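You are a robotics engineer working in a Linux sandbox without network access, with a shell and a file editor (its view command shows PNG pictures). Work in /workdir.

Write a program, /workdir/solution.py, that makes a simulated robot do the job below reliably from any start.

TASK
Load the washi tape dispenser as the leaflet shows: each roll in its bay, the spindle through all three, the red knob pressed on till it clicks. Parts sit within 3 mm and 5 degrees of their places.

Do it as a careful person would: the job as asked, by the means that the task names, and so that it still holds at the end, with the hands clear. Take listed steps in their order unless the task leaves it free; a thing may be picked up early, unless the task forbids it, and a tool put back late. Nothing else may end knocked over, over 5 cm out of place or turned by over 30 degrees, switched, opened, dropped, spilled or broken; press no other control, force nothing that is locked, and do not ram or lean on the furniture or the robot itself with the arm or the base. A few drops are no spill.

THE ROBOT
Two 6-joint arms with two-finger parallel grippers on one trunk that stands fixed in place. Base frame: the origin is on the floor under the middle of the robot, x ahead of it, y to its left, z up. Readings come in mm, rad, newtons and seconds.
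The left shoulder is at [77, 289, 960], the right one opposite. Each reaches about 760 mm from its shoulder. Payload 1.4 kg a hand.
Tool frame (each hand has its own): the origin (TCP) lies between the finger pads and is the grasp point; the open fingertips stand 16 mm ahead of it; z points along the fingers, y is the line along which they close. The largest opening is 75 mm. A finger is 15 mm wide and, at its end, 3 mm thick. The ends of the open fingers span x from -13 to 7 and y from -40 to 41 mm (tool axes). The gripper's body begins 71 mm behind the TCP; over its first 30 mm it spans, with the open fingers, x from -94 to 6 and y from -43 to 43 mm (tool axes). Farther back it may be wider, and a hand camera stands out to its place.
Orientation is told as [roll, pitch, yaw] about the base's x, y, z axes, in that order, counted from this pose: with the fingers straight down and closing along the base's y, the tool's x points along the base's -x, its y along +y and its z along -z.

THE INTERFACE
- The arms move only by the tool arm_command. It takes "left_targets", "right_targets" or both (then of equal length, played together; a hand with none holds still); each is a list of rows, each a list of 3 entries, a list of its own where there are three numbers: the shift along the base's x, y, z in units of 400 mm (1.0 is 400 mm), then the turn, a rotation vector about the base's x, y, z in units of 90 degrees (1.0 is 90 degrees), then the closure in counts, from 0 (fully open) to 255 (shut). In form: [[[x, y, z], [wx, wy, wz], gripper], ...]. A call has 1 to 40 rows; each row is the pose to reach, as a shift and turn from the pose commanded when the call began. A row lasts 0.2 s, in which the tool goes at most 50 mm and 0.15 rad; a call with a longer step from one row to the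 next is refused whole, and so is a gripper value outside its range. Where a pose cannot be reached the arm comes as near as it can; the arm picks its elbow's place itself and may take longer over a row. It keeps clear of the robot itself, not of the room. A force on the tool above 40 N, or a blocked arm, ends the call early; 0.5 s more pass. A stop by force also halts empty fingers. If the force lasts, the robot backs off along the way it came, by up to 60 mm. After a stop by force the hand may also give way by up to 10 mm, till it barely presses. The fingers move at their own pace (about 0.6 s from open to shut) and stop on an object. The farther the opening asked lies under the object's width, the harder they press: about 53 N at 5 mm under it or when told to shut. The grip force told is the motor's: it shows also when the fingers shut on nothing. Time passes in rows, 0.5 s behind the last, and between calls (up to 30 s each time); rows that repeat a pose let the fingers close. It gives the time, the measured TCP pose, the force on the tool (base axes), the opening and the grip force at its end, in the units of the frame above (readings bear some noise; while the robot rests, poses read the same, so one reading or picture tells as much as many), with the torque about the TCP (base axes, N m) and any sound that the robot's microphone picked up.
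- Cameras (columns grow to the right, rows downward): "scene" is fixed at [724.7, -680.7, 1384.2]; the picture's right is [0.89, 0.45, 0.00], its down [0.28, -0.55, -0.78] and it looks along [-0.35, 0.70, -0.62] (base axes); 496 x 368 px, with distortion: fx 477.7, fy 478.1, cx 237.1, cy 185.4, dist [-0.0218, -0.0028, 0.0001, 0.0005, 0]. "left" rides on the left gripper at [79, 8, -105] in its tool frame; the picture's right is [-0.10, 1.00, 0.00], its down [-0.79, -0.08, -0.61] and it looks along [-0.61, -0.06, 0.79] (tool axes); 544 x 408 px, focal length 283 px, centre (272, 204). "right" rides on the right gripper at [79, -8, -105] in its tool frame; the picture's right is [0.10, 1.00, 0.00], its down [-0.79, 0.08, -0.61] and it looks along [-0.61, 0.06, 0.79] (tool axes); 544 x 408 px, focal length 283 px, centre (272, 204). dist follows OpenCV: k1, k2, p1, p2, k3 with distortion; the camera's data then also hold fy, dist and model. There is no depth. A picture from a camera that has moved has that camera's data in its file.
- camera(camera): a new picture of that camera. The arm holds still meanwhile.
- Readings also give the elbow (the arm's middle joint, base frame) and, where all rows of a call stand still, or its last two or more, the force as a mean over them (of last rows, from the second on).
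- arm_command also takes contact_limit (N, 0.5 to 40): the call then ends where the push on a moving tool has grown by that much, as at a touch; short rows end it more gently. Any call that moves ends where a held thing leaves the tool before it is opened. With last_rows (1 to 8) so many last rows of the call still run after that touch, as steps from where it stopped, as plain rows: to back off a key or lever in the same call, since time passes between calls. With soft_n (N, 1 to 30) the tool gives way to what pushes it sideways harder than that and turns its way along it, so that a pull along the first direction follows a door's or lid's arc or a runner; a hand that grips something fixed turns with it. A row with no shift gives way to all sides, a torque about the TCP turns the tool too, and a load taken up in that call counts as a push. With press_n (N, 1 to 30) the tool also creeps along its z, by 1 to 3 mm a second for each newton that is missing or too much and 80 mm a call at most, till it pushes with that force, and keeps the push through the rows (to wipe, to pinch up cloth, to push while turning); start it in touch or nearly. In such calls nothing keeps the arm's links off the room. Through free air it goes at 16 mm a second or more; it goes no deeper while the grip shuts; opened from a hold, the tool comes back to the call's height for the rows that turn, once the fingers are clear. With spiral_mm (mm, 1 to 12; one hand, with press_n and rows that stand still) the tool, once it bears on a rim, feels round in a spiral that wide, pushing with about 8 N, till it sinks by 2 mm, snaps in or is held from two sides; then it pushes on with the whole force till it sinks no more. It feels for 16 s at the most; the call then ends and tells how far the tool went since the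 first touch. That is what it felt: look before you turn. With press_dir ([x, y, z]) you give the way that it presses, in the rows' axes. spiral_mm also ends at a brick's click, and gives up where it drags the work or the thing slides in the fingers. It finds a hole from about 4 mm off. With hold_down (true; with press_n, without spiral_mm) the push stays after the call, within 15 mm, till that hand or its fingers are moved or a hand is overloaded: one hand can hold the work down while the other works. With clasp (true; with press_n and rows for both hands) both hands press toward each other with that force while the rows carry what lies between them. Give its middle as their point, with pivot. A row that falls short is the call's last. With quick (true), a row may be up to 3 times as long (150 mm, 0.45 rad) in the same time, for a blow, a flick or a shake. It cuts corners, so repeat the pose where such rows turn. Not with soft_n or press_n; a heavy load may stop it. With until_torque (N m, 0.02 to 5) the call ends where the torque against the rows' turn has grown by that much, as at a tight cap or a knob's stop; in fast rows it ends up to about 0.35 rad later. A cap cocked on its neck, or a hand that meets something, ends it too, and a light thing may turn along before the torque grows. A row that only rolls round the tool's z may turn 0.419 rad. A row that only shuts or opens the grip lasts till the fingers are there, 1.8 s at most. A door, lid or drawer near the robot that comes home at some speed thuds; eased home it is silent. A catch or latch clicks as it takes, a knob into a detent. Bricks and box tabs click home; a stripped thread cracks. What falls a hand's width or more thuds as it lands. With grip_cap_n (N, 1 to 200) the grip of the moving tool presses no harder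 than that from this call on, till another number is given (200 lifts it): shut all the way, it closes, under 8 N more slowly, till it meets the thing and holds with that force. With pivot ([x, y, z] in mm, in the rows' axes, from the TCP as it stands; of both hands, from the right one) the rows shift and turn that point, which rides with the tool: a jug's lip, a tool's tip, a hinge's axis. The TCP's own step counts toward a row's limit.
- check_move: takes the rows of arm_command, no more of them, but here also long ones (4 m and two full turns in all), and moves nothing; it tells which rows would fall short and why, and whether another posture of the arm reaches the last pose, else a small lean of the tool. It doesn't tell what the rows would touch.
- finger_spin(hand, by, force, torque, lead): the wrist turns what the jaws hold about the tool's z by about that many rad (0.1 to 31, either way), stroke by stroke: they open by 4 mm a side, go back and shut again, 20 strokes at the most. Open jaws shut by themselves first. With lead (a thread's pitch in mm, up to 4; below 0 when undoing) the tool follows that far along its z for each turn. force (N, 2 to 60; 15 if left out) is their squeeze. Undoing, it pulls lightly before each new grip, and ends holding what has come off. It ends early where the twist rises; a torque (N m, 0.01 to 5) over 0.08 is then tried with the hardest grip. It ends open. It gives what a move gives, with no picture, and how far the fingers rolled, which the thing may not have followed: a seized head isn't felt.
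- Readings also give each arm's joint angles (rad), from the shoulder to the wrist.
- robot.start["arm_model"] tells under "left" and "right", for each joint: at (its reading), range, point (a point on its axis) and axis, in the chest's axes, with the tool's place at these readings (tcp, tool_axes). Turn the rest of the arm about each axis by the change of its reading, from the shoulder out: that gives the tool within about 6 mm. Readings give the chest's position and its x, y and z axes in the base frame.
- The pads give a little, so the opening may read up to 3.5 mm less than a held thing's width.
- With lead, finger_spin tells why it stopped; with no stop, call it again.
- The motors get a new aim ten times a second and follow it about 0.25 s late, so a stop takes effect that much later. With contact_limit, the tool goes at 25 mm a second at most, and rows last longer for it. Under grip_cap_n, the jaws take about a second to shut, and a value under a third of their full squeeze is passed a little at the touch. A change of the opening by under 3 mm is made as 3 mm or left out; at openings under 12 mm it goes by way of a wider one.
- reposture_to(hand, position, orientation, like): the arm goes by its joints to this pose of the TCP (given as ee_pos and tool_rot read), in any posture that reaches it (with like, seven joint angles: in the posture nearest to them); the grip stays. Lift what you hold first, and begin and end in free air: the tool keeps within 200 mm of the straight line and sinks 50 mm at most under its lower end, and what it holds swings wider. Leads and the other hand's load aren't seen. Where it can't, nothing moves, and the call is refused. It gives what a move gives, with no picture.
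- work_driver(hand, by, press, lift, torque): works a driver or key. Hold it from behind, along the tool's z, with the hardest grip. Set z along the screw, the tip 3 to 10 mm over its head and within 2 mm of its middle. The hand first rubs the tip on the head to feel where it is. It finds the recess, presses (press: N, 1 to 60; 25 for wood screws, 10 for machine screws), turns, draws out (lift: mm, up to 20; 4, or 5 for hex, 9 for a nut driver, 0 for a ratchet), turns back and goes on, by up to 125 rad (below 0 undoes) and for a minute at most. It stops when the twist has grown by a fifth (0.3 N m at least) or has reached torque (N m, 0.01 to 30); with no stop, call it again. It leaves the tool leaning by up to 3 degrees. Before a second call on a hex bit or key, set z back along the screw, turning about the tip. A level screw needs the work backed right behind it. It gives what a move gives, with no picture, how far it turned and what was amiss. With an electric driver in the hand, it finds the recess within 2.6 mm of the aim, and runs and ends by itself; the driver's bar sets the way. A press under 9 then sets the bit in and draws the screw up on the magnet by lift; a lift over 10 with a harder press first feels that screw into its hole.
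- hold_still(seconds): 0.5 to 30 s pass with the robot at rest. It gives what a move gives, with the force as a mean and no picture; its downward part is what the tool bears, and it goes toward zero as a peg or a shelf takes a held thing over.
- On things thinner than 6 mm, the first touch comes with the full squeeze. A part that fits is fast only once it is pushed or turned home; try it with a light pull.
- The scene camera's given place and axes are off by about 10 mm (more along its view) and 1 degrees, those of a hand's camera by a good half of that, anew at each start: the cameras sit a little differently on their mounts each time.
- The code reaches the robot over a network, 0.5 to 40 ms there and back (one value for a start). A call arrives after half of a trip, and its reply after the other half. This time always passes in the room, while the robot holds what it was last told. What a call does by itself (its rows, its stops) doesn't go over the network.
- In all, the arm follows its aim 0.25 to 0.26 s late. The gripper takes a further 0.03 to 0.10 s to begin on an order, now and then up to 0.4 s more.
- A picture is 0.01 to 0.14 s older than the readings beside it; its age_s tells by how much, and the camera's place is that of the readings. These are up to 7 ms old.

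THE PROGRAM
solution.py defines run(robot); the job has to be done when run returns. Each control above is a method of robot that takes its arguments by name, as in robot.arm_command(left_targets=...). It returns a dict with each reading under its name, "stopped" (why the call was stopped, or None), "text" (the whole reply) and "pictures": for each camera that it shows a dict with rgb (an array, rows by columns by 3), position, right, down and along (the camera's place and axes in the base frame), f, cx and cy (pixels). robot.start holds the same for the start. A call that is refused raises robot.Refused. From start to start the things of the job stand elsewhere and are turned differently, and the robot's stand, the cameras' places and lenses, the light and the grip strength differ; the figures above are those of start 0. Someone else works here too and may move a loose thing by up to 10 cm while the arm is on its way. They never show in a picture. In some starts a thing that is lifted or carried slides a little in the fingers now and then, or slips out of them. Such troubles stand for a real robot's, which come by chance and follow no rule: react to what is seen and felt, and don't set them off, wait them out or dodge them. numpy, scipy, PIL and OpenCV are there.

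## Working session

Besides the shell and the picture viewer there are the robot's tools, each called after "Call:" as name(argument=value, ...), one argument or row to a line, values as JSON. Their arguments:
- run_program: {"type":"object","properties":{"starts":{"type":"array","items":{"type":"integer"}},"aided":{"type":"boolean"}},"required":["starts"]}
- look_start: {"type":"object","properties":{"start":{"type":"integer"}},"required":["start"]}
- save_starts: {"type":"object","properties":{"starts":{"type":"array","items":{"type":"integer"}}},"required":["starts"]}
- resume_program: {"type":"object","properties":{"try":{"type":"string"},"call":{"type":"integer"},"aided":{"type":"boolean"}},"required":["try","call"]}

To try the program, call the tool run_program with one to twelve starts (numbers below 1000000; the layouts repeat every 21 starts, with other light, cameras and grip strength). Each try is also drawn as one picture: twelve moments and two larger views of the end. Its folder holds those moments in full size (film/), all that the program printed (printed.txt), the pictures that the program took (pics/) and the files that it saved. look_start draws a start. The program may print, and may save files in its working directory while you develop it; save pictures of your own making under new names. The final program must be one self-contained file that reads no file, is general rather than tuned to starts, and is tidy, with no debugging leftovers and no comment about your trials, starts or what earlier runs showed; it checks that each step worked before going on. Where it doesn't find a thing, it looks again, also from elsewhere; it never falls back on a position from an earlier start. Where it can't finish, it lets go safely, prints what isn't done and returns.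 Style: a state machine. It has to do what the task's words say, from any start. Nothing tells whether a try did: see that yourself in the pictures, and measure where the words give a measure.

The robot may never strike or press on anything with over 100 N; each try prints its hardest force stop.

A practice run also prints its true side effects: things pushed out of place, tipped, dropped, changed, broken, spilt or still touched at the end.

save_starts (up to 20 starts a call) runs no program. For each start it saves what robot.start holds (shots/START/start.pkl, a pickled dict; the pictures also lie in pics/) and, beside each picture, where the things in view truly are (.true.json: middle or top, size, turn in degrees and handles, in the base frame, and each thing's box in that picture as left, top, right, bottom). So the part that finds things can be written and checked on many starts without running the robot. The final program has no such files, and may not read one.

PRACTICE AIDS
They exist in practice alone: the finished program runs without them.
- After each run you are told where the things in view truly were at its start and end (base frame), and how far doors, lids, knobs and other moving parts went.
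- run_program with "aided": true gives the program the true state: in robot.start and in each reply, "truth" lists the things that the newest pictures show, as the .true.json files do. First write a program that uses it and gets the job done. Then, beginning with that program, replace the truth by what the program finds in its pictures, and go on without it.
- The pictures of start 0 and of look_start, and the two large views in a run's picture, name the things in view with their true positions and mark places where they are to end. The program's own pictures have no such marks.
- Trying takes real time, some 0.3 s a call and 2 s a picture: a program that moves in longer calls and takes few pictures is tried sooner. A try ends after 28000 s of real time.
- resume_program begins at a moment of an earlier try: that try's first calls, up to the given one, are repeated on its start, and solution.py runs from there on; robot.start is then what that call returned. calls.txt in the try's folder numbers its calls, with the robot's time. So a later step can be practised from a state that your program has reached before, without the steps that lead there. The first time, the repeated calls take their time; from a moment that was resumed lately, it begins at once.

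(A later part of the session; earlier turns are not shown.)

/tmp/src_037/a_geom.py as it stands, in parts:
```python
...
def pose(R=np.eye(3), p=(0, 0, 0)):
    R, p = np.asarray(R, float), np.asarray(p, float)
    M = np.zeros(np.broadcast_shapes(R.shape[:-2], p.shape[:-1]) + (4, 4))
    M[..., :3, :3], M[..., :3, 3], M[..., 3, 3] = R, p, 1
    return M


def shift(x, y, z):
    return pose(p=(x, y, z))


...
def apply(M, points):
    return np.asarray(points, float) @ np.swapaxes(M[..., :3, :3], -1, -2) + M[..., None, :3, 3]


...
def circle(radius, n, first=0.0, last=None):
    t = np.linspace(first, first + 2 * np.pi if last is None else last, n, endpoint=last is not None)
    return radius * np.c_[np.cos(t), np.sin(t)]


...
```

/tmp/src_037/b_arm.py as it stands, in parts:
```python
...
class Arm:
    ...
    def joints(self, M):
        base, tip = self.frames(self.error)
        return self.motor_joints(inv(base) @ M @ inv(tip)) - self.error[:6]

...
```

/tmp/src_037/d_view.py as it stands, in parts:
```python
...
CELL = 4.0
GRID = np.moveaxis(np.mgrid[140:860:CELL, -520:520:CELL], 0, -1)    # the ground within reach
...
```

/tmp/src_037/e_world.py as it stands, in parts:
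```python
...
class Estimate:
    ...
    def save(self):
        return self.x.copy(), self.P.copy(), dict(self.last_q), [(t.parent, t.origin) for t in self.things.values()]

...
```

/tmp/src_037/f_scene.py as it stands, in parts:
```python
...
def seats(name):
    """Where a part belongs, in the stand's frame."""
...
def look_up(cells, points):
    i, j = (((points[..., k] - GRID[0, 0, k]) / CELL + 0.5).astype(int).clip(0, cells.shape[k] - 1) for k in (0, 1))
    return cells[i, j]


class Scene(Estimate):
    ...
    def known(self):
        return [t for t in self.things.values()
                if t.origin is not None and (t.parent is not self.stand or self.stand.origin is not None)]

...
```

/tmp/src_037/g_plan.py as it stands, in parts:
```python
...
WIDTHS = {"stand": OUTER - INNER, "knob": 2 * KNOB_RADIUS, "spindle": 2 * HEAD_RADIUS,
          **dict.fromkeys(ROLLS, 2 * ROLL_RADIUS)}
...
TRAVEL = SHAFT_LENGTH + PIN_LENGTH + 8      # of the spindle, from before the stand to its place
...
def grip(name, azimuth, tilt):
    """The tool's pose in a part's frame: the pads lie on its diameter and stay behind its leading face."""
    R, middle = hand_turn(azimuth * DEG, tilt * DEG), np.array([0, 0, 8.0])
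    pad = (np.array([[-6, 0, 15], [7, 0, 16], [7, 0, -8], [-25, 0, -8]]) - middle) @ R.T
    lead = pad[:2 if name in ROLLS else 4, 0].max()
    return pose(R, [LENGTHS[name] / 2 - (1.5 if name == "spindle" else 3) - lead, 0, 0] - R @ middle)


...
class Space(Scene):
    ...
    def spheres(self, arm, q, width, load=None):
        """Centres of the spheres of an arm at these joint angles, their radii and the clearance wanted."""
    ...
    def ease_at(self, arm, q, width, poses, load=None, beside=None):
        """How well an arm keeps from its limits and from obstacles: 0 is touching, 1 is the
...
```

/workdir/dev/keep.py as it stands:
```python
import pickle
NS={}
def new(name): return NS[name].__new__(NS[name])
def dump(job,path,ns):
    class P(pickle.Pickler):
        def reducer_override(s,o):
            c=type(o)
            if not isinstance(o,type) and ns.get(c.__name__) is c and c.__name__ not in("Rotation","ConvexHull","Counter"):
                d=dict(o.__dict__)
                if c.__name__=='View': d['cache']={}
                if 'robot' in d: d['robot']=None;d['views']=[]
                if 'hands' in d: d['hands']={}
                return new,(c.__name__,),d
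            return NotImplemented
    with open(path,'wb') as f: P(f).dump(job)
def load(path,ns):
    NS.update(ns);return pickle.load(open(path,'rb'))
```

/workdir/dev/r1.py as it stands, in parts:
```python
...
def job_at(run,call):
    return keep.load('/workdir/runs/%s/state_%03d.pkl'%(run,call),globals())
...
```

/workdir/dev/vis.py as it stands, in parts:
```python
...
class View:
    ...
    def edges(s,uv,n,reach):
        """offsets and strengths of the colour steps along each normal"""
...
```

```bash
cd /workdir; cat src/f_scene.py; cat dev/r1.py; cat dev/lib.py
```

```text
def resting_poses(name):
    """The ways in which a thing can lie on the table, at the origin; the usual one comes first."""
    def turned(count, M, full=2):
        return list(pose(about(2, np.arange(count) * full * np.pi / count)) @ M)
    if name == "stand":
        return [turned(24, np.eye(4))]
    if name == "spindle":
        middle = shift(-SHAFT_LENGTH / 2, 0, 0)
        lean = pose(about(1, (HEAD_RADIUS - SHAFT_RADIUS) / SHAFT_LENGTH))
        return [turned(36, shift(0, 0, REST_HEIGHT) @ middle), turned(24, middle @ shift(0, 0, HEAD_RADIUS) @ lean)]
    if name == "knob":
        up = shift(0, 0, KNOB_LENGTH / 2)
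        return [[up @ FLAT], [up @ inv(FLAT)], turned(12, shift(0, 0, KNOB_RADIUS))]
    return [[shift(0, 0, ROLLS[name][0] / 2) @ FLAT], turned(6, shift(0, 0, ROLL_RADIUS), 1)]


def slanted_poses(name):
    """Poses for a part that has fallen onto something, with its axis in all likely directions."""
    count, low, high = {"spindle": (150, -0.55, 0.55), "knob": (60, -1, 1)}.get(name, (50, 0, 1))
    turns = about(2, 2.39996 * np.arange(count)) @ about(1, np.arcsin(np.linspace(low, high, count)))
    return pose(turns) @ shift(-SHAFT_LENGTH / 2 * (name == "spindle"), 0, 0)


def seats(name):
    """Where a part belongs, in the stand's frame."""
    if name == "spindle":
        return [shift(OUTER + HEAD_LENGTH / 2, *AXIS) @ HALF_TURN]
    if name == "knob":
        return [shift(OUTER - SHAFT_LENGTH - KNOB_LENGTH / 2, *AXIS)]
    return [shift(ROLLS[name][1], *AXIS) @ turn for turn in (np.eye(4), HALF_TURN)]


def distance_from(cells):
    """Negative inside."""
    outside, inside = (cv2.distanceTransform(np.uint8(c), cv2.DIST_L2, 5).clip(max=250) for c in (~cells, cells))
    return CELL * (outside - inside)


def look_up(cells, points):
    i, j = (((points[..., k] - GRID[0, 0, k]) / CELL + 0.5).astype(int).clip(0, cells.shape[k] - 1) for k in (0, 1))
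    return cells[i, j]


class Scene(Estimate):
    """Finds and follows the things in pictures, and maps the leaflet and the free table."""

    SIZES = {"stand": (120, 120), "spindle": (125, 15), "knob": (30, 30), **dict.fromkeys(ROLLS, (50, 50))}
    LEAN = np.tan(20 * DEG)                 # of the leaflet
    SEEN, SURE = 0.25, 0.42                 # least score of a fit that is expected, and of one that isn't
    NARROW, WIDE = (2.5, 1.7, 1.1, 0.8, 0.8), (4, 3, 2, 1.3, 0.8, 0.8)     # reach of a fit's rounds, in pixels
    FOUND = {"stand": 0.42, "spindle": 0.44, "knob": 0.55, **dict.fromkeys(ROLLS, 0.35)}    # in a search

    def __init__(self, arms):
        super().__init__(arms)
        self.leaflet = None                 # direction away from the robot, and the distance of its foot
        self.inland = np.full(GRID.shape[:2], 999.0)        # distance from the edge of the table
        self.open = np.full(GRID.shape[:2], 999.0)          # distance from things that aren't the job's

    def known(self):
        return [t for t in self.things.values()
                if t.origin is not None and (t.parent is not self.stand or self.stand.origin is not None)]

    def covers(self, view, thing=None):
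        """Everything else that may hide a thing in this view."""
        back, out = inv(view.camera()), []
        for arm, q, width in view.postures:
            margin = 0.3 if thing and thing.parent is arm else 1.2 if arm is view.arm else 2.5
            out.append((hand_solid(round(width), arm is not view.arm), back @ arm.tool(q), margin))
            if arm is not view.arm:
                out += [(solid, back @ M, 0.0) for solid, M in zip(LIMBS, arm.limbs(q))]
        return out + [(t.solid, back @ self.pose(t), 0.0) for t in self.known() if t is not thing]

    def set_white(self, views):
        """The table is the least warm of the bright surfaces below the cameras."""
        for arm in self.arms:
            pixels = []
            for v in (v for v in views if v.arm is arm):
                clear = v.from_above(v.clear_of(self.covers(v)), self.table) > 0.99
                near = (np.abs(GRID - [480, 0]) < [180, 250]).all(-1)
                pixels.append(v.from_above(v.image, self.table)[clear & near])
            pixels = np.vstack(pixels)
            pixels = pixels[(pixels.mean(1) > np.percentile(pixels.mean(1), 30)) & (pixels.max(1) < 250)]
            order = np.argsort(pixels[:, 2] / pixels[:, 0])
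            arm.white = np.median(pixels[order[int(0.75 * len(order)):int(0.95 * len(order))]], 0)

    def match(self, view, thing, start, expected, spread, others, blurs=NARROW):
        """Fit from this start; the score counts edges, colour and nearness to what is expected."""
        fit = view.fit(thing.solid, start, expected, spread + np.diag([1e-2] * 3 + [1e-6] * 3), others, blurs)
        if fit is None:
            return 0, None
        patch = view.patch(thing, fit[0], others)
        colours = np.maximum(view.colour(thing.name), 0.5 * view.unclear())
        colour = view.sample(colours, patch[None]).mean() if len(patch) > 4 else 0
        mask = view.silhouette(thing.solid, fit[0])
        around = cv2.dilate(mask, np.ones((11, 11))) > cv2.dilate(mask, np.ones((3, 3)))
        outside = view.colour(thing.name)[around].mean()
        score = fit[3] - 0.4 * max(0, 0.65 - colour + outside)
        return score - (self.wrong_face(view, fit[0], others) if thing.name == "knob" else 0), fit

    def wrong_face(self, view, M, others):
        """How much the knob's face that is in sight speaks against its pose: only the front has a dark hole."""
        facing = unit(inv(M)[:3, 3])[0]
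        rings = [apply(M, np.c_[np.full(12, np.sign(facing) * KNOB_LENGTH / 2), circle(r, 12)]) for r in (3, 9.5)]
        rings = [view.project(ring[view.sees(ring, others)]) for ring in rings]
        if abs(facing) < 0.4 or min(map(len, rings)) < 6:
            return 0
        middle, rim = (np.median(view.sample(view.image, ring[None])[..., 0]) + 1 for ring in rings)
        return 0.2 * (middle > 0.9 * rim) if facing > 0 else np.clip(1.6 - 2 * middle / rim, 0, 0.7)

    def track(self, view, thing, least=0.3):
        """Refine a thing's pose from a view and tell the score, or None if it should be out of sight."""
        self.age(view.arm, view.q)
        others = self.covers(view, thing)
        expected = inv(view.camera()) @ self.pose(thing)
        length = view.outline(thing.solid, expected, others)[3].sum()
        whole = thing.solid.visible(inv(expected)[:3, 3])[:, 13].sum() * view.f[0] / np.linalg.norm(expected[:3, 3])
        if length < max(40, 0 if thing.name == "spindle" and thing.parent else 0.75 * least * whole):
            return None
        expected, J = self.expect(view, thing)
        nudge = self.nudge(thing)
        spread = J @ self.P @ J.T + self.doubt(thing, *nudge)
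        reach = 2.5 * np.sqrt(np.trace(spread[:3, :3]) / 2) * view.f[0] / np.linalg.norm(expected[:3, 3])
        starts = expected, view.slide(thing, expected, others, min(reach, 40))[1]

        def merit(match):
            return match[0] - 0.002 * min(self.innovation(thing, expected, J, match[1])[2], 50) if match[1] else -1
        score, fit = max((self.match(view, thing, M, expected, spread, others) for M in starts), key=merit)
        if score < {None: self.SURE + 0.1, view.arm: self.SEEN + 0.08}.get(thing.parent, -9):
            wide = self.cast_about(view, thing, expected, 9 * spread, others)
            if wide[0] > max(self.SURE, score + 0.1):
                score, fit = wide
        if score < self.SEEN:
            return score
        before = self.P.copy()
        for _ in range(6 if score > self.SURE else 2):
            if self.innovation(thing, expected, J, fit)[2] < 20:
                self.update(thing, expected, J, fit)
                return score
            #D say('    loosen',thing.name,view.arm.hand,untwist(inv(expected)@fit[0])*[1,1,1,57,57,57])
            self.loosen(thing, *nudge)
            if thing.parent is not view.arm:
                self.loosen_arm(view.arm)
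        self.P = before
        return 0

    def cast_about(self, view, thing, expected, spread, others):
        """The best fit a little way off what is expected, also nearer or farther."""
        far = np.linalg.norm(expected[:3, 3])
        slid = [view.slide(thing, pose(p=expected[:3, 3] * d / far) @ expected, others, 16 * view.f[0] / far)
                for d in (-16, -8, 0, 8, 16)]
        return max((self.match(view, thing, M, expected, spread, others, self.WIDE)
                    for _, M in sorted(slid, key=lambda s: -s[0])[:2]), key=lambda m: m[0])

    def nudge(self, thing):
        """How far a thing may have slid unnoticed, along and about its parent's axes."""
        if thing.parent is None:
            rise = 2.5 if thing.name == "spindle" else 0.1
            return (3, 3, rise), (0.5 * rise * DEG, 0.5 * rise * DEG, 3 * DEG)
        if thing.parent is self.stand:
            return (1.5, 0.7, 0.7), (0, 1.5 * DEG, 1.5 * DEG)
        return (1.5, 0.5, 1.5), (0.5 * DEG, 3 * DEG, 0.5 * DEG)

    def before_leaflet(self, points):
        away, foot = self.leaflet
        back = np.minimum(self.LEAN * (points[..., 2] - self.table), 165)       # higher up there is a wall
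        return (foot + back - points[..., :2] @ away) / np.hypot(1, self.LEAN)

    def candidates(self, view, thing, fallen):
        """Points over the table where a patch of the thing's colour and size is seen."""
        clear, height = view.clear_of(self.covers(view, thing)), self.table + (fallen or 20)
        patch, table = (view.from_above(view.colour(n) * clear, height) for n in (thing.name, "table"))
        length, width = np.array(self.SIZES[thing.name]) / CELL
        size, n = (length + width) / 2, int(length)
        cells, response = np.moveaxis(np.mgrid[-n:n + 1, -n:n + 1], 0, -1), 0
        for c, s in circle(1, 24)[:1 if length == width else 12]:
            u, v = cells @ [c, s] / length, cells @ [-s, c] / width
            core = (u * u + v * v < 0.3) if length == width else (np.abs(u) < 0.5) & (np.abs(v) < 0.5)
            rim = (cv2.dilate(np.uint8(core), np.ones((9, 9))) > 0) & ~core
            response = np.maximum(response, cv2.filter2D(patch, -1, core / core.sum() - 1.3 * rim / rim.sum()))
        if not fallen:
            response = response * (cv2.GaussianBlur(table, (0, 0), 0.3 * size + 3) / 0.25).clip(max=1)
        response = response * (self.inland > -10)
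        peaks = (response == cv2.dilate(response, np.ones((int(size),) * 2))) & (response > 0.08)
        return [(r, view, spot) for r, spot in zip(response[peaks], GRID[peaks])]

    def suppose(self, thing, M, fallen):
        if fallen:
            self.put(thing, M, [18] * 3, [12 * DEG] * 3)
        else:
            self.lay(thing, M, 20, 12 * DEG)

    def guesses(self, thing, view, spot, fallen):
        """Fits of the thing, in each way that it can lie, at a spot of one view."""
        self.age(view.arm, view.q)
        others, back, place = self.covers(view, thing), inv(view.camera()), shift(*spot, self.table + fallen)
        reach = (0.2 * self.SIZES[thing.name][0] + 8) * view.f[0] / np.linalg.norm((back @ place)[:3, 3])
        for poses in [slanted_poses(thing.name)] if fallen else resting_poses(thing.name):
            slid = [(*view.slide(thing, back @ G, others, reach), G) for G in place @ poses]
            for _, start, guess in sorted(slid, key=lambda s: -s[0])[:min(1 + len(poses) // 8, 6)]:
                self.suppose(thing, guess, fallen)
                expected, J = self.expect(view, thing)
                score, fit = self.match(view, thing, start, expected, J @ self.P @ J.T, others, self.WIDE)
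                if score > self.FOUND[thing.name]:
                    seen, k = view.camera() @ fit[0], int(abs(guess[2, 0]) > 0.5)
                    yaw = np.arctan2(*seen[1::-1, k]) - np.arctan2(*guess[1::-1, k])
                    lying = pose(about(2, yaw) @ guess[:3, :3], [*seen[:2, 3], guess[2, 3]])
                    yield score, seen if fallen else lying, view, fit

    def findings(self, thing, views, near, fallen=0):
        """Scores and states of the filter for poses at which a thing is seen to lie on the table, or
        on something else at about the height `fallen`. `near` may give a point that it can't be far from."""
        before, found = self.save(), []
        spots = [c for view in views for c in self.candidates(view, thing, fallen)]
        spots = sorted((c for c in spots if near is None or np.linalg.norm(c[2] - near) < 140), key=lambda c: -c[0])
        guesses = [g for _, view, spot in spots[:5] for g in self.guesses(thing, view, spot, fallen)]
        guesses.sort(key=lambda g: -g[0])
        self.restore(before)
        tried = []
        for score, M, view, fit in guesses:
            if len(tried) > (7 if fallen else 4) or score < guesses[0][0] - 0.2:
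                break
            if any(np.abs((M - N)[:3, [0, 3]] / [0.2, 8]).max() < 1 for N in tried):
                continue
            tried.append(M)
            self.suppose(thing, M, fallen)
            self.age(view.arm, view.q)
            self.update(thing, *self.expect(view, thing), fit)
            scores = [score] + self.scores(thing, [v for v in views if v is not view], 0.6)
            if fallen:
                self.settle(thing)
                scores = self.scores(thing, views, 0.45)
                doubt = 0.04 + 0.1 * max(0, self.overlap(thing) - 3)
            else:
                usual_height = self.table + resting_poses(thing.name)[0][0][2, 3]
                doubt = 0.05 * (not thing.handled and abs(M[2, 3] - usual_height) > 4)
            doubt += 0.1 * (thing.lost is not None and look_up(self.open, M[:3, 3]) < 0)
            found.append(((np.sum(scores) + 0.2) / (len(scores) + 0.5) - doubt, self.save()))
            #D say('  finding',thing.name,fallen,'%.2f'%found[-1][0],self.pose(thing)[:3,3].round(),self.pose(thing)[:3,0].round(1),np.array(scores)*10)
            self.restore(before)
        return [f for f in found if f[0] > self.FOUND[thing.name]]

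    def settle(self, thing):
        """A fallen thing that touches the stand belongs to that."""
        if self.parted(thing, self.stand) < 5:
            self.put(thing, self.pose(thing), [3] * 3, [5 * DEG] * 3, self.stand)

    def parted(self, thing, other):
        return other.solid.distance(apply(inv(self.pose(other)) @ self.pose(thing), thing.solid.faces[:, :3])).min()

    def overlap(self, thing):
        """How far a thing is supposed to be inside something else, or above all that could bear it."""
        points = apply(self.pose(thing), thing.solid.edges[:, :3])
        bottom = points[:, 2].min() - self.table
        nearest = min(self.parted(thing, other) for other in self.known() if other is not thing)
        return max(-bottom, -nearest, min(bottom - REST_HEIGHT, nearest) - 8, -10 - self.before_leaflet(points).min())

    def findings_in_stand(self, part, views):
        """The same for a part that has come into its seat, or part of the way."""
        before, found = self.save(), []
        for back in {"spindle": range(0, 80, 8), "knob": (0, 5)}.get(part.name, [0]):
            M = self.pose(self.stand) @ seats(part.name)[0] @ shift(-back, 0, 0)
            self.put(part, M, (2, 1, 1), (0, 1.5 * DEG, 1.5 * DEG), self.stand)
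            found.append((self.judge(part, views), self.save()))
            self.restore(before)
        return [f for f in found if f[0] > 0.35]

    def find(self, thing, views, near=None, least=0.0):
        """Search these views for a thing. If it isn't found, it stays where it was thought to be."""
        may_have_fallen = thing.handled and (thing.origin is None or thing.parent is self.stand)
        before, thing.origin = self.save(), None
        found = self.findings(thing, views, near)
        if may_have_fallen and self.stand.origin is not None:
            found += self.findings_in_stand(thing, views)
            for height in (58, 30):
                if not any(score > self.FOUND[thing.name] + 0.3 for score, _ in found):
                    found += self.findings(thing, views, thing.lost if near is None else near, height)
        score, state = max(found, key=lambda f: f[0], default=(least, None))
        #D say('find',thing.name,'%.2f'%score)
        self.restore(state if score > least else before)
        return score > least

    def find_again(self, thing, views, score):
        """If a thing's place has a doubtful score, search round it for one that is clearly better."""
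        doubtful = score < max(self.SURE, self.FOUND[thing.name] + 0.05)
        return doubtful and self.find(thing, views, self.middle(thing), score + 0.15)

    def middle(self, thing):
        return apply(self.pose(thing), thing.solid.edges[:, :3]).mean(0)[:2]

    def lose(self, thing):
        thing.lost, thing.origin = self.middle(thing), None

    def scores(self, thing, views, least):
        return [score for score in (self.track(view, thing, least) for view in views) if score is not None]

    def judge(self, thing, views, unseen=0):
        """Follow a thing through the views and tell how well they bear out its pose."""
        scores = self.scores(thing, views, 0.45)
        #D say('judge',thing.name,np.array(scores)*10)
        return (np.sum(scores) + 0.1) / (len(scores) + 0.5) if scores else unseen

    def find_leaflet(self, views):
        """The leaning plane behind the stand on which the print agrees between the two cameras."""
        prints = []
        for v in views:
            clear, light = v.clear_of(self.covers(v)), np.log(v.image.mean(2) + 20)
            fine, coarse = (cv2.GaussianBlur(light * clear, (0, 0), s) / (cv2.GaussianBlur(clear, (0, 0), s) + 1e-3)
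                            for s in (2, 9))
            prints.append((fine - coarse).clip(-0.25, 0.25) * clear)
        middle = self.pose(self.stand)[:2, 3]
        along, height = np.mgrid[-260:261:10, 20:280:10].reshape(2, -1)

        def best(angles, distances):
            scores = []
            for a in angles:
                away = distances[:, None] + height * self.LEAN
                flat = np.stack(np.broadcast_arrays(away, along, self.table + height), -1)
                points = apply(pose(about(2, a), [*middle, 0]), flat)
                left, right = (sum(v.at(p, points) for v, p in zip(views, prints) if v.arm is arm) for arm in self.arms)
                scores.append((left * right).sum(1))
            i, j = np.unravel_index(np.argmax(scores), np.shape(scores))
            return angles[i], distances[j]
        angle, distance = best(np.arange(-80, 81, 4) * DEG, np.arange(30, 340, 8))
        angle, distance = best(angle + np.arange(-4, 5) * DEG, distance + np.arange(-10, 11, 2))
        away = np.array([np.cos(angle), np.sin(angle)])
        self.leaflet = away, middle @ away + distance

    def map_table(self, views):
        """The table is the plain grey area round the stand; what else stands on it is clutter."""
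        grey = seen = 0
        for v in views:
            clear = v.clear_of(self.covers(v))
            soft = cv2.GaussianBlur(np.log(v.image.mean(2) + 20), (0, 0), 1)
            plain = np.hypot(cv2.Sobel(soft, -1, 1, 0), cv2.Sobel(soft, -1, 0, 1)) < 0.4
            grey = grey + v.from_above(v.colour("table") * plain * clear, self.table)
            seen = seen + v.from_above(clear, self.table)
        before = GRID @ self.leaflet[0] < self.leaflet[1]
        free = cv2.morphologyEx(np.uint8((grey > 0.45 * seen + 0.2) & before), cv2.MORPH_OPEN, np.ones((3, 3)))
        count, labels = cv2.connectedComponents(free)
        near = np.linalg.norm(GRID - self.pose(self.stand)[:2, 3], axis=2) < 250
        sizes = np.bincount(labels[near & (free > 0)], minlength=count)
        cells = cv2.findNonZero(np.uint8(sizes[labels] > 0.15 * sizes.max()))
        top = cv2.fillConvexPoly(np.zeros_like(free), cv2.convexHull(cells), 1)
        self.inland = distance_from(top == 0)
        self.open = distance_from((self.inland > 12) & (grey < 0.4 * seen) & (seen > 0.5))
        self.claim(self.known())

    def claim(self, things):
        """What was seen at the places of these things isn't clutter."""
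        ground, clutter = np.dstack([GRID, np.full(GRID.shape[:2], self.table + 20)]), self.open < 0
        for thing in things:
            clutter &= thing.solid.distance(apply(inv(self.pose(thing)), ground)) > 32
        self.open = distance_from(cv2.morphologyEx(np.uint8(clutter), cv2.MORPH_OPEN, np.ones((3, 3))) > 0)
# explain low-ease routes: replays a run's geometry from looks/checkpoints
from lib import *
import keep
def explain(w,arm,q,width,load=None):
    other=[a for a in w.arms if a is not arm][0]
    c,r,want=w.spheres(arm,q[None],width,load);c=c[0];n=len(hand_spheres(width))
    poses={t:None for t in w.known() if load and load in (t,t.parent)}
    name=lambda i,n,m:'hand%s'%hand_spheres(width)[i,:3].round() if i<n else 'load' if i<m-8 else ['wrist','motor','elbow','end','f1','f2','f3','heel'][i-m+8]
    f=(w.distance(c,poses)-r)/want;i=f.argmin();h=c[i,2]-w.table
    d=dict(table=h,trunk=max(c[i,0]-125,c[i,2]-1000),leaf=w.before_leaflet(c[i])-10,clutter=max(look_up(w.open,c[i][None])[0]-6,h-CLUTTER_HEIGHT),**{t.name:t.solid.distance(apply(inv(w.pose(t)),c[i][None]))[0] for t in w.known() if t not in poses})
    th,sz,_=w.spheres(other,other.q[None],other.width);th=th[0];D=cdist(c,th)-sz-r[:,None];D[:,sz==0]=999;a,b=np.unravel_index(D.argmin(),D.shape)
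    return 'room %.1f | %s-%s %.1f at %s| arms %s-%s %.1f'%(arm.room(q)/.12,name(i,n,len(c)),min(d,key=d.get),f[i],c[i].round(),name(a,n,len(c)),name(b,n,len(th)),(D.min()-10)/15)
def job_at(run,call):
    return keep.load('/workdir/runs/%s/state_%03d.pkl'%(run,call),globals())
def show(w,arm,goal,width=75):
    r=w.route(arm,goal,width,w.other(arm).q);path,least=r.path,r.ease;load=w.held(arm);other=[a for a in w.arms if a is not arm][0]
    print(arm.hand,'least %.1f'%least,[arm.tool(q)[:3,3].round() for q in [arm.q,*path]],'other',other.tool()[:3,3].round())
    P=np.vstack([np.linspace(a,b,12) for a,b in zip([arm.q,*path],path)]);e=w.ease_at(arm,P,width,{t:None for t in w.known() if load and load in (t,t.parent)},load,[other.q]);print(e)
    print('  ',explain(w,arm,P[e.argmin()],width,load))
import os,glob,sys,time,pickle
for _f in sorted(glob.glob('/workdir/src/*.py')): exec(compile(open(_f).read().replace('#D ','' if os.environ.get('D') else '#'),_f,'exec'))
from show import rec,pics,grid,zoom,log
np.set_printoptions(precision=1,suppress=True,linewidth=200)
SURV=[f'007_start{i}' for i in range(12)]+[f'008_start{i}' for i in range(33,42)]
def dots(im,uv,col=(0,255,0),k=1,r=10):
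    for p in uv: cv2.circle(im,tuple((((p+.5)*k-.5)*16).astype(int).tolist()),r,col,-1,cv2.LINE_AA,4)
NAMES={'dispenser stand':'stand','teal washi roll':'teal','pink washi roll':'pink','yellow washi roll':'yellow','spindle':'spindle','red end knob':'knob','dispenser leaflet':'leaflet','spindle rest':'rest'}
def truth(replies):
    d={}
    for r in replies:
        if not isinstance(r,dict): continue
        t=r.get('truth') or []
        if isinstance(t,dict): t=t.get('things',[])
        for x in t:
            n=NAMES.get(x['name'])
            if n:
                M=pose(about(2,x['yaw']*DEG),x['centre'])
                d[n]=M@shift(0,0,-32) if n=='stand' else M@shift(65-HEAD_LENGTH/2,0,0)@pose(about(2,np.pi)) if n=='spindle' else M if n in('leaflet','rest') else pose(FLAT[:3,:3],[*x['centre'][:2],740+x['size'][2]/2])
    return d
def overlay(v,items,k=1,others=()):
    im=cv2.resize(v.image.astype(np.uint8),None,fx=k,fy=k,interpolation=cv2.INTER_CUBIC)
    for j,(s,M) in enumerate(items):
        p,uv,n,l=v.outline(s,M,[*others,*[(a,b,0) for i,(a,b) in enumerate(items) if i!=j]]);dots(im,uv,[(0,255,0),(255,0,255),(0,0,255),(0,0,255),(0,0,255),(0,255,255)][j%6],k,6 if k==1 else 10)
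    return im
def load_survey(run):
    R=rec(run);st=R[0][2];arms={h:Arm(st,h) for h in HANDS};V=[]
    for n,k,r in R[1:]:
        if n=='camera': V.append(View(r['pictures'][k['camera']],arms[k['camera']],arms.values()))
        else:
            for a in arms.values(): a.read(r)
    return arms,V,truth([r for n,k,r in R])

def worlds():
    K={**pickle.load(open('/workdir/dev/v5_0.pkl','rb')),**pickle.load(open('/workdir/dev/v5_1.pkl','rb'))};out={}
    for run in SURV:
        E,V,tr=K[run];T=E.things
        for n in T:
            if T[n].origin is None: E.lay(T[n],tr[n],3,.1)
        sp=E.pose(T['spindle']);E.rest=pose(about(2,heading(sp)),[*apply(sp,[[50.5,0,0]])[0,:2],E.table])
        out[int(run[9:])%21]=E
    for E in out.values(): E.shyness=0.0;E.failed=[]
    return out
exec(open('/workdir/dev/dbg.py').read());STATE['out']=sys.stdout
class End(Exception): pass
class Replay:
    class Refused(Exception): pass
    def __init__(s,run,upto=9999):
        from PIL import Image
        s.R=rec(run);s.start=s.R[0][2];s.i=0;s.upto=upto;s.files=[f for f in sorted(glob.glob(f'/workdir/runs/{run}/pics/*.png'),key=lambda f:int(os.path.basename(f).split('_')[0])) if '/000_' not in f][-sum(x[0]=='camera' for x in s.R):];s.k=0;s.Image=Image
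    def __getattr__(s,n):
        def call(**k):
            s.i+=1;STATE['calls']=s.i
            if s.i>=min(len(s.R),s.upto+1): raise End()
            m,kk,r=s.R[s.i]
            if m!=n or (n=='camera' and k!=kk): print('DIVERGED at',s.i,n,m);raise End()
            if n=='camera':
                r['pictures'][k['camera']]['rgb']=np.array(s.Image.open(s.files[s.k]).convert('RGB'));s.k+=1;STATE['pics']=s.k
            return r
        return call
def replay(run,upto=9999,show=(),k=1,quiet=True,crop=None,cols=3):
    """replays with the run's own solution.py; overlays at these call numbers"""
    src=open(f'/workdir/runs/{run}/solution.py').read();g={'__name__':'sol'};exec(compile(src,run,'exec'),g)
    R=Replay(run,upto);job=g['Job'](R);ims=[];g['STATE']['out']=open(os.devnull,'w') if quiet else sys.stdout;g['STATE'].update(keep=0,dir='/tmp')
    g['print']=lambda *a,**k: None if quiet or k.get('file') not in (None,sys.stdout) else print(*a,**k)
    old=job.look
    def look(*a,**kw):
        g['STATE']['calls']=R.i;out=old(*a,**kw)
        if R.i in show:
            for v in job.views:
                w=job.world;im=overlay(v,[(t.solid,inv(v.camera())@w.pose(t)) for t in w.known()],k,w.covers(v)[:4])
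                cv2.putText(im,f'{R.i} {v.arm.hand}',(4,16),0,.55,(0,255,255),2);ims.append(im)
        return out
    job.look=look
    try: job.run()
    except End: pass
    if ims: grid(ims,cols)
    return job,g
def raw(run,calls,cols=3,k=1):
    R=rec(run);P=Replay(run);idx=[i for i,x in enumerate(R) if x[0]=='camera'];ims=[]
    for c in calls:
        im=cv2.resize(np.array(P.Image.open(P.files[idx.index(c)]).convert('RGB')),None,fx=k,fy=k,interpolation=cv2.INTER_CUBIC);cv2.putText(im,f'{c} {R[c][1]["camera"]}',(4,16),0,.55,(0,255,255),2);ims.append(im)
    grid(ims,cols)

def first_start(run):
    for f in sorted(glob.glob('/workdir/runs/*_%s/rec.pkl'%run.split('_')[1]))[::-1]:
        st=pickle.load(open(f,'rb'))[2]
        if len(st['pictures'])>2 and st['t']==0: return st
def stream(path):
    with open(path,'rb') as f:
        while True:
            try: yield pickle.load(f)
            except EOFError: return
class Looks:
    def __init__(s,run):
        if '_' not in run or 'start' not in run: run=os.path.basename(glob.glob(f'/workdir/runs/{run.split("_")[0]}_start{run.split("_")[1] if "_" in run else "*"}')[0])
        s.run=run;s.P=Replay(run);s.L=list(stream(f'/workdir/runs/{run}/looks.pkl'));s.cams=[(k['camera'],r['pictures'][k['camera']]) for n,k,r in s.P.R if n=='camera']
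        s.arms=[Arm(s.P.start if len(s.P.start['pictures'])>2 and 'arm_model' in s.P.start else first_start(run),h) for h in HANDS];s.w=Planner(s.arms);s.by={l['call']:l for l in s.L}
    def set(s,S):
        w=s.w;w.x,w.P=S['x'].copy(),S['P'].copy();ref={None:None,'stand':w.stand,**{a.hand:a for a in s.arms}}
        for a in s.arms:
            d=S['arms'][a.hand];a.q,a.width,a.mount,a.white=d['q'],d['width'],d['mount'],d['white'];w.last_q[a]=d['last'];a.error=w.x[w.slots[a]]
        for n,(p,o) in S['things'].items(): w.things[n].parent,w.things[n].origin=ref[p],o
    def view(s,i):
        h,p=s.cams[i];return View({**p,'rgb':np.array(s.P.Image.open(s.P.files[i]).convert('RGB'))},s.arms[HANDS.index(h)],s.arms)
    def load(s,l,when='before'):
        l=s.by[max(c for c in s.by if c<=l)] if isinstance(l,int) else l;s.set(l[when]);n=len(l['hands']);return [s.view(i) for i in range(l['pic']-n,l['pic'])]
    def ims(s,calls,k=1,when='after',hands='lr'):
        out=[]
        for c in calls:
            for v in s.load(c,when):
                if v.arm.hand[0] in hands: out.append(draw(s.w,v,k,f'{s.run} {c} {v.arm.hand}'))
        return out
def draw(w,v,k=1,text=''):
    im=overlay(v,[(t.solid,inv(v.camera())@w.pose(t)) for t in w.known()],k,w.covers(v)[:4]);cv2.putText(im,text,(4,16),0,.5,(0,255,255),2);return im
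```

```bash
cd /workdir; sed -n 120,400p runs/039_start136/log.txt | grep -v "pic \|glide"; ls runs/039_start136 runs/039_start136/pics | head -80
```

```text
 63 bring teal [-25.   9.  75.] off [-0.8  0.6 -0.2] 0.8 in hand [ 0.4  1.6  0.9 -0.4  2.1 -0.2]
 66 bring teal [-27.8   9.   60. ] off [-0.3  0.3  0.6] 0.8 in hand [ 0.4  1.6  0.8 -0.3  1.8 -0.2]
 69 before release [-0.2 -1.   1. ]
 73 seated teal [ 0.5 -0.1 -0.2] [57.  -0.2 -0.1]
 73 == STATE choose
 73 CHECKPOINT choose
 73 world sta(482,-118,737|-99) tea(495,-94,780|-100) pin(449,141,746|23) yel(603,86,751|111) spi(440,-28,762|70) kno(533,251,747|-128) table 738.4
 73 == STATE fetch pink left 1.5 load
 73 CHECKPOINT fetch
 73 go right 1 2.0
 74 go left 2 2.0
 84 clasp pink 46.2 [-0.4 -0.8  1.   0.  -0.2 -0.2]
 86     loosen pink left [ 0.1  2.6  0.9  0.  -3.1 -0.6]
 86 == STATE seat_roll
 86 CHECKPOINT seat_roll
 86 go left 2 1.6
 87 go right 1 2.0
 90     loosen pink left [-0.2 -1.1 -1.  -0.   3.1  0.2]
 96 bring pink [-0.5  9.  98. ] off [ 0.1 -0.  -1.2] 0.4 in hand [-0.1  1.4  0.9 -0.4  0.2 -0.2]
 99 bring pink [-2.5  9.  75. ] off [ 1.3 -0.6 -0.5] 0.2 in hand [-0.1  1.4  0.8 -0.5  0.2 -0.3]
103 bring pink [-3.3  9.  60. ] off [ 0.3  0.3 -0.3] 0.0 in hand [-0.1  1.4  0.8 -0.5  0.3 -0.3]
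106 before release [ 1.  -0.1  6.6]
110 seated pink [0.6 0.1 0.2] [57.   0.2 -0.3]
110 == STATE choose
110 CHECKPOINT choose
110 world sta(482,-118,737|-99) tea(495,-94,780|-100) pin(491,-118,780|-99) yel(603,86,751|100) spi(440,-28,762|70) kno(533,251,747|-123) table 738.2
110 == STATE fetch yellow left 1.2 load
110 CHECKPOINT fetch
110 go right 1 2.0
111 go left 1 1.1
126 clasp yellow 46.9 [-1.9  2.8  2.9 -0.4  0.1 -0.2]
128 == STATE seat_roll
128 CHECKPOINT seat_roll
128 go left 2 1.0
129 go right 1 2.0
132     loosen yellow left [-1.3  0.2  0.9  0.   0.3  0.5]
136 bring yellow [22.2  9.  98. ] off [-0.4  0.   0.1] 0.2 in hand [-0.6  1.6  0.2 -0.3  0.9 -0.2]
140 bring yellow [22.5  9.  75. ] off [-0.4 -0.3 -1.1] 0.4 in hand [-0.7  1.6  0.3 -0.4  0.7 -0.2]
145 bring yellow [23.7  9.  60. ] off [-0.1 -0.1  0.9] 0.2 in hand [-0.6  1.6  0.2 -0.4  0.6 -0.3]
148 before release [-0.6 -0.9  0.9]
152 seated yellow [-0.2 -0.2  0.1] [57.  0.  0.]
152 == STATE choose
152 CHECKPOINT choose
152 world sta(482,-118,737|-99) tea(495,-94,780|-100) pin(491,-118,780|-99) yel(486,-144,780|-99) spi(440,-28,762|70) kno(533,251,747|-125) table 738.1
152 == STATE fetch spindle right 1.2 load
152 CHECKPOINT fetch
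152 go left 1 2.0
153 go right 1 2.0
164 clasp spindle 26.4 [-0.6  0.  -0.  -0.1  0.2 -0.2]
166 == STATE thread_spindle
166 CHECKPOINT thread_spindle
166 go right 2 1.5
167 go left 1 2.0
174 bring spindle [180.5   9.   43. ] off [ 0.4 -0.5 -1.2] 0.3 in hand [-0.6 -1.   0.6 -0.3  1.8 -0.4]
178 bring spindle [175.5   9.   43. ] off [-0.3 -0.1 -0.5] 0.1 in hand [-0.5 -1.   0.6 -0.4  1.9 -0.4]
181 insert 102 0 [ 1.3 -1.  -2.6] [-57.    0.1   0.1] [ 482.1 -118.4] -99.95432706544625
184 insert 85 1.0 [0.7 0.5 0.3] [-57.    0.1  -0.3] [ 482.  -118.4] -99.95458679677839
187 insert 55 0 [ 0.6  1.4 -1.1] [-57.    0.2  -0.3] [ 482.1 -118.4] -99.95488450617466
190 insert 20 0 [ 1.   0.5 -0.4] [-57.    0.4  -0.2] [ 482.1 -118.4] -99.9465152504985
193 insert 0 1.0 [ 1.5  0.4 -0.5] [-57.    0.1  -0.1] [ 482.1 -118.4] -99.94608388836531
198 seated spindle [ 2.9 -0.1  0.1] [-57.   -0.1  -0.1]
198 == STATE choose
198 CHECKPOINT choose
198 world sta(482,-118,737|-99) tea(495,-94,780|-99) pin(491,-118,780|-99) yel(486,-143,780|-100) spi(480,-180,780|80) kno(533,250,747|-130) table 738.2
198 == STATE fetch knob left 1.7 load
198 CHECKPOINT fetch
198 go right 2 1.9
199 go left 1 2.0
209 clasp knob 26.4 [-0.1 -0.1  0.1 -0.  -0.1 -0.1]
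211 == STATE offer_knob
211 CHECKPOINT offer_knob
211 go left 2 2.0
212 go right 1 2.0
220 bring knob [-81.5   9.   43. ] off [ 0.7 -0.9 -0.8] 0.2 in hand [-0.1  1.6  1.2  0.3  2.1  0.2]
220 go right 1 2.0
runs/039_start136:
calls.txt
film
film.png
follow.pkl
log.txt
looks.pkl
pics
printed.txt
rec.pkl
solution.py
state_000.pkl
state_009.pkl
state_024.pkl
state_036.pkl
state_048.pkl
state_073.pkl
state_086.pkl
state_110.pkl
state_128.pkl
state_152.pkl
state_166.pkl
state_198.pkl
state_211.pkl
state_228.pkl
state_233.pkl
state_243.pkl

runs/039_start136/pics:
000_left.json
000_left.png
000_right.json
000_right.png
000_scene.json
000_scene.png
002_left.json
002_left.png
003_right.json
003_right.png
006_left.json
006_left.png
007_right.json
007_right.png
009_left.json
009_left.png
010_right.json
010_right.png
014_right.json
014_right.png
015_left.json
015_left.png
019_right.json
019_right.png
021_right.json
021_right.png
029_right.json
029_right.png
032_right.json
032_right.png
033_left.json
033_left.png
038_right.json
038_right.png
044_right.json
044_right.png
049_left.json
049_left.png
050_right.json
050_right.png
052_left.json
052_left.png
056_left.json
056_left.png
059_left.json
059_left.png
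064_left.json
064_left.png
065_right.json
065_right.png
068_left.json
```

View /workdir/runs/039_start136/film.png

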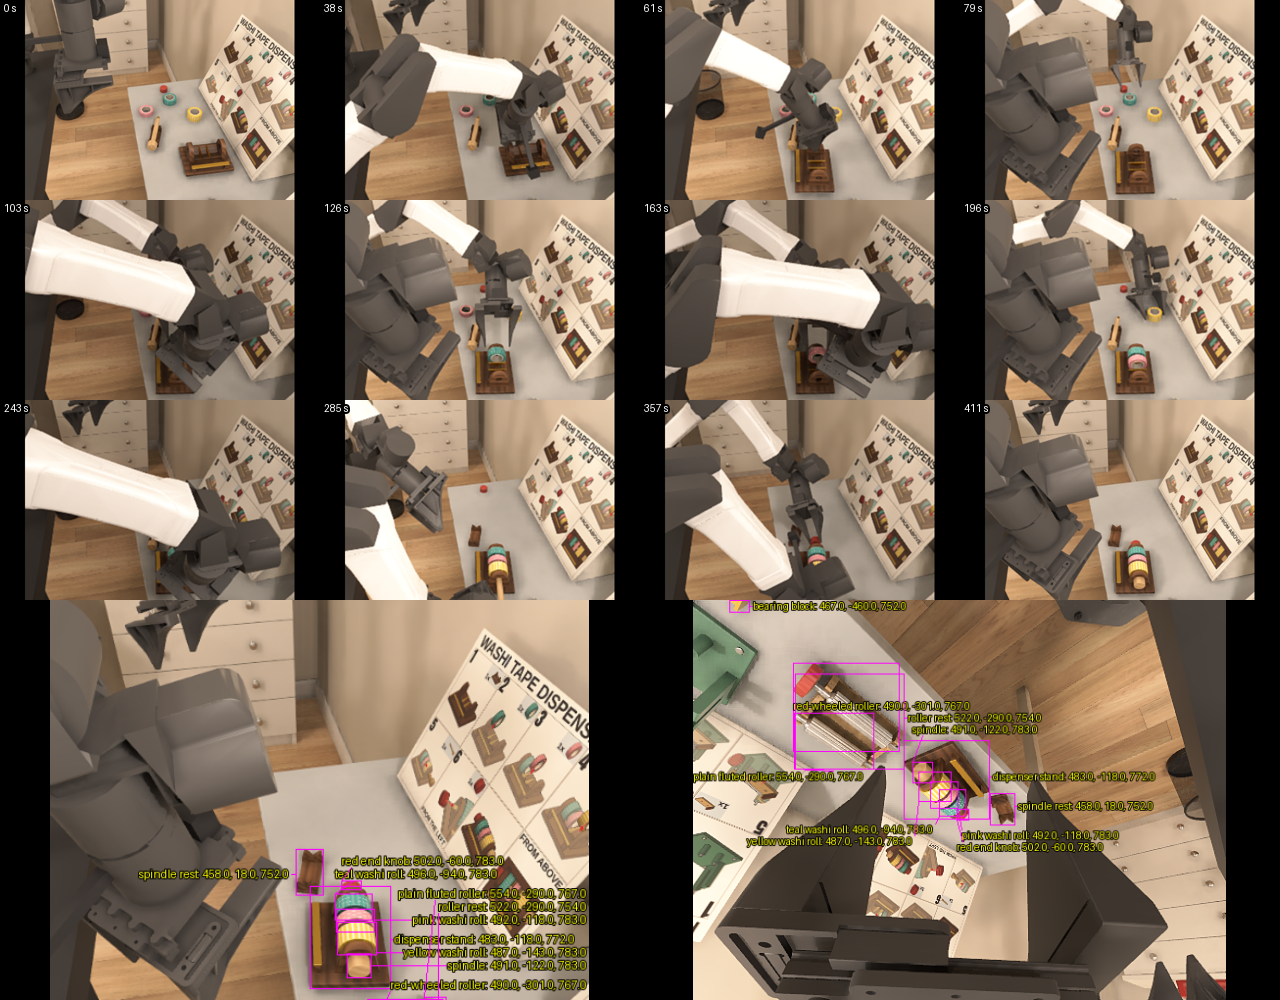

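```bash
cd /workdir/dev; export OMP_NUM_THREADS=1 OPENBLAS_NUM_THREADS=1; cat > t1.py <<'E'
from r1 import *
job=job_at('039_start136',166);w=job.world
im=np.zeros(GRID.shape[:2]+(3,),np.uint8)
im[w.inland>0]=(160,160,160);im[w.open<0]=(255,60,60)
k=4
im=cv2.resize(im,None,fx=k,fy=k,interpolation=cv2.INTER_NEAREST)
def px(p): return (int((p[1]-GRID[0,0,1])/CELL*k),int((p[0]-GRID[0,0,0])/CELL*k))
for t in w.known():
    for p in apply(w.pose(t),t.solid.edges[::6,:3]): cv2.circle(im,px(p),1,(0,0,255),-1)
for p in [(490,-301),(554,-290),(522,-290)]: cv2.circle(im,px(p),5,(0,255,0),-1)
S=w.pose(w.stand)
for b in (0,50,100,120): cv2.circle(im,px((S@seats('spindle')[0]@shift(-b,0,0))[:3,3]),4,(255,255,0),-1)
from PIL import Image
Image.fromarray(im[::-1,::-1]).save('/workdir/v/a.png');print(im.shape,CELL,GRID[0,0],GRID[-1,-1],TRAVEL)
m=job.move;print(m.grip.round(2))
arm=m.arm
for b in (0,30,60,90,TRAVEL,TRAVEL+5):
    T=S@m.end@shift(-b,0,0)@m.grip;q=arm.joints(T)
    c,r,want=w.spheres(arm,q[None],WIDTHS['spindle']+8);c=c[0]
    i=np.argsort(c[:,2]-r)[:3]
    print(b,T[:3,3].round(),[(c[j].round(),look_up(w.open,c[j][None])[0].round()) for j in i], w.ease_at(arm,q[None],34,{m.thing:None,w.stand:None}))
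E
python t1.py
```

```text
(720, 1040, 3) 4.0 [ 140. -520.] [856. 516.] 122.0
[[-0.7  0.   0.7 -8. ]
 [ 0.   1.   0.   0. ]
 [-0.7  0.  -0.7  6. ]
 [ 0.   0.   0.   1. ]]
0 [ 476. -185.  785.] [(array([ 472., -179.,  759.]), np.float32(41.0)), (array([ 474., -179.,  760.]), np.float32(40.0)), (array([ 466., -184.,  763.]), np.float32(38.0))] [1.9]
30 [ 470. -214.  785.] [(array([ 467., -208.,  759.]), np.float32(14.0)), (array([ 469., -209.,  760.]), np.float32(14.0)), (array([ 461., -213.,  763.]), np.float32(18.0))] [1.4]
60 [ 465. -244.  785.] [(array([ 462., -238.,  759.]), np.float32(16.0)), (array([ 464., -238.,  760.]), np.float32(12.0)), (array([ 456., -243.,  763.]), np.float32(20.0))] [0.8]
90 [ 460. -273.  785.] [(array([ 457., -268.,  759.]), np.float32(20.0)), (array([ 458., -268.,  760.]), np.float32(16.0)), (array([ 451., -272.,  763.]), np.float32(24.0))] [0.8]
122.0 [ 454. -305.  785.] [(array([ 451., -299.,  759.]), np.float32(24.0)), (array([ 453., -299.,  760.]), np.float32(24.0)), (array([ 445., -304.,  763.]), np.float32(32.0))] [0.8]
127.0 [ 454. -310.  785.] [(array([ 450., -304.,  759.]), np.float32(24.0)), (array([ 452., -304.,  760.]), np.float32(24.0)), (array([ 444., -309.,  763.]), np.float32(32.0))] [0.8]
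```

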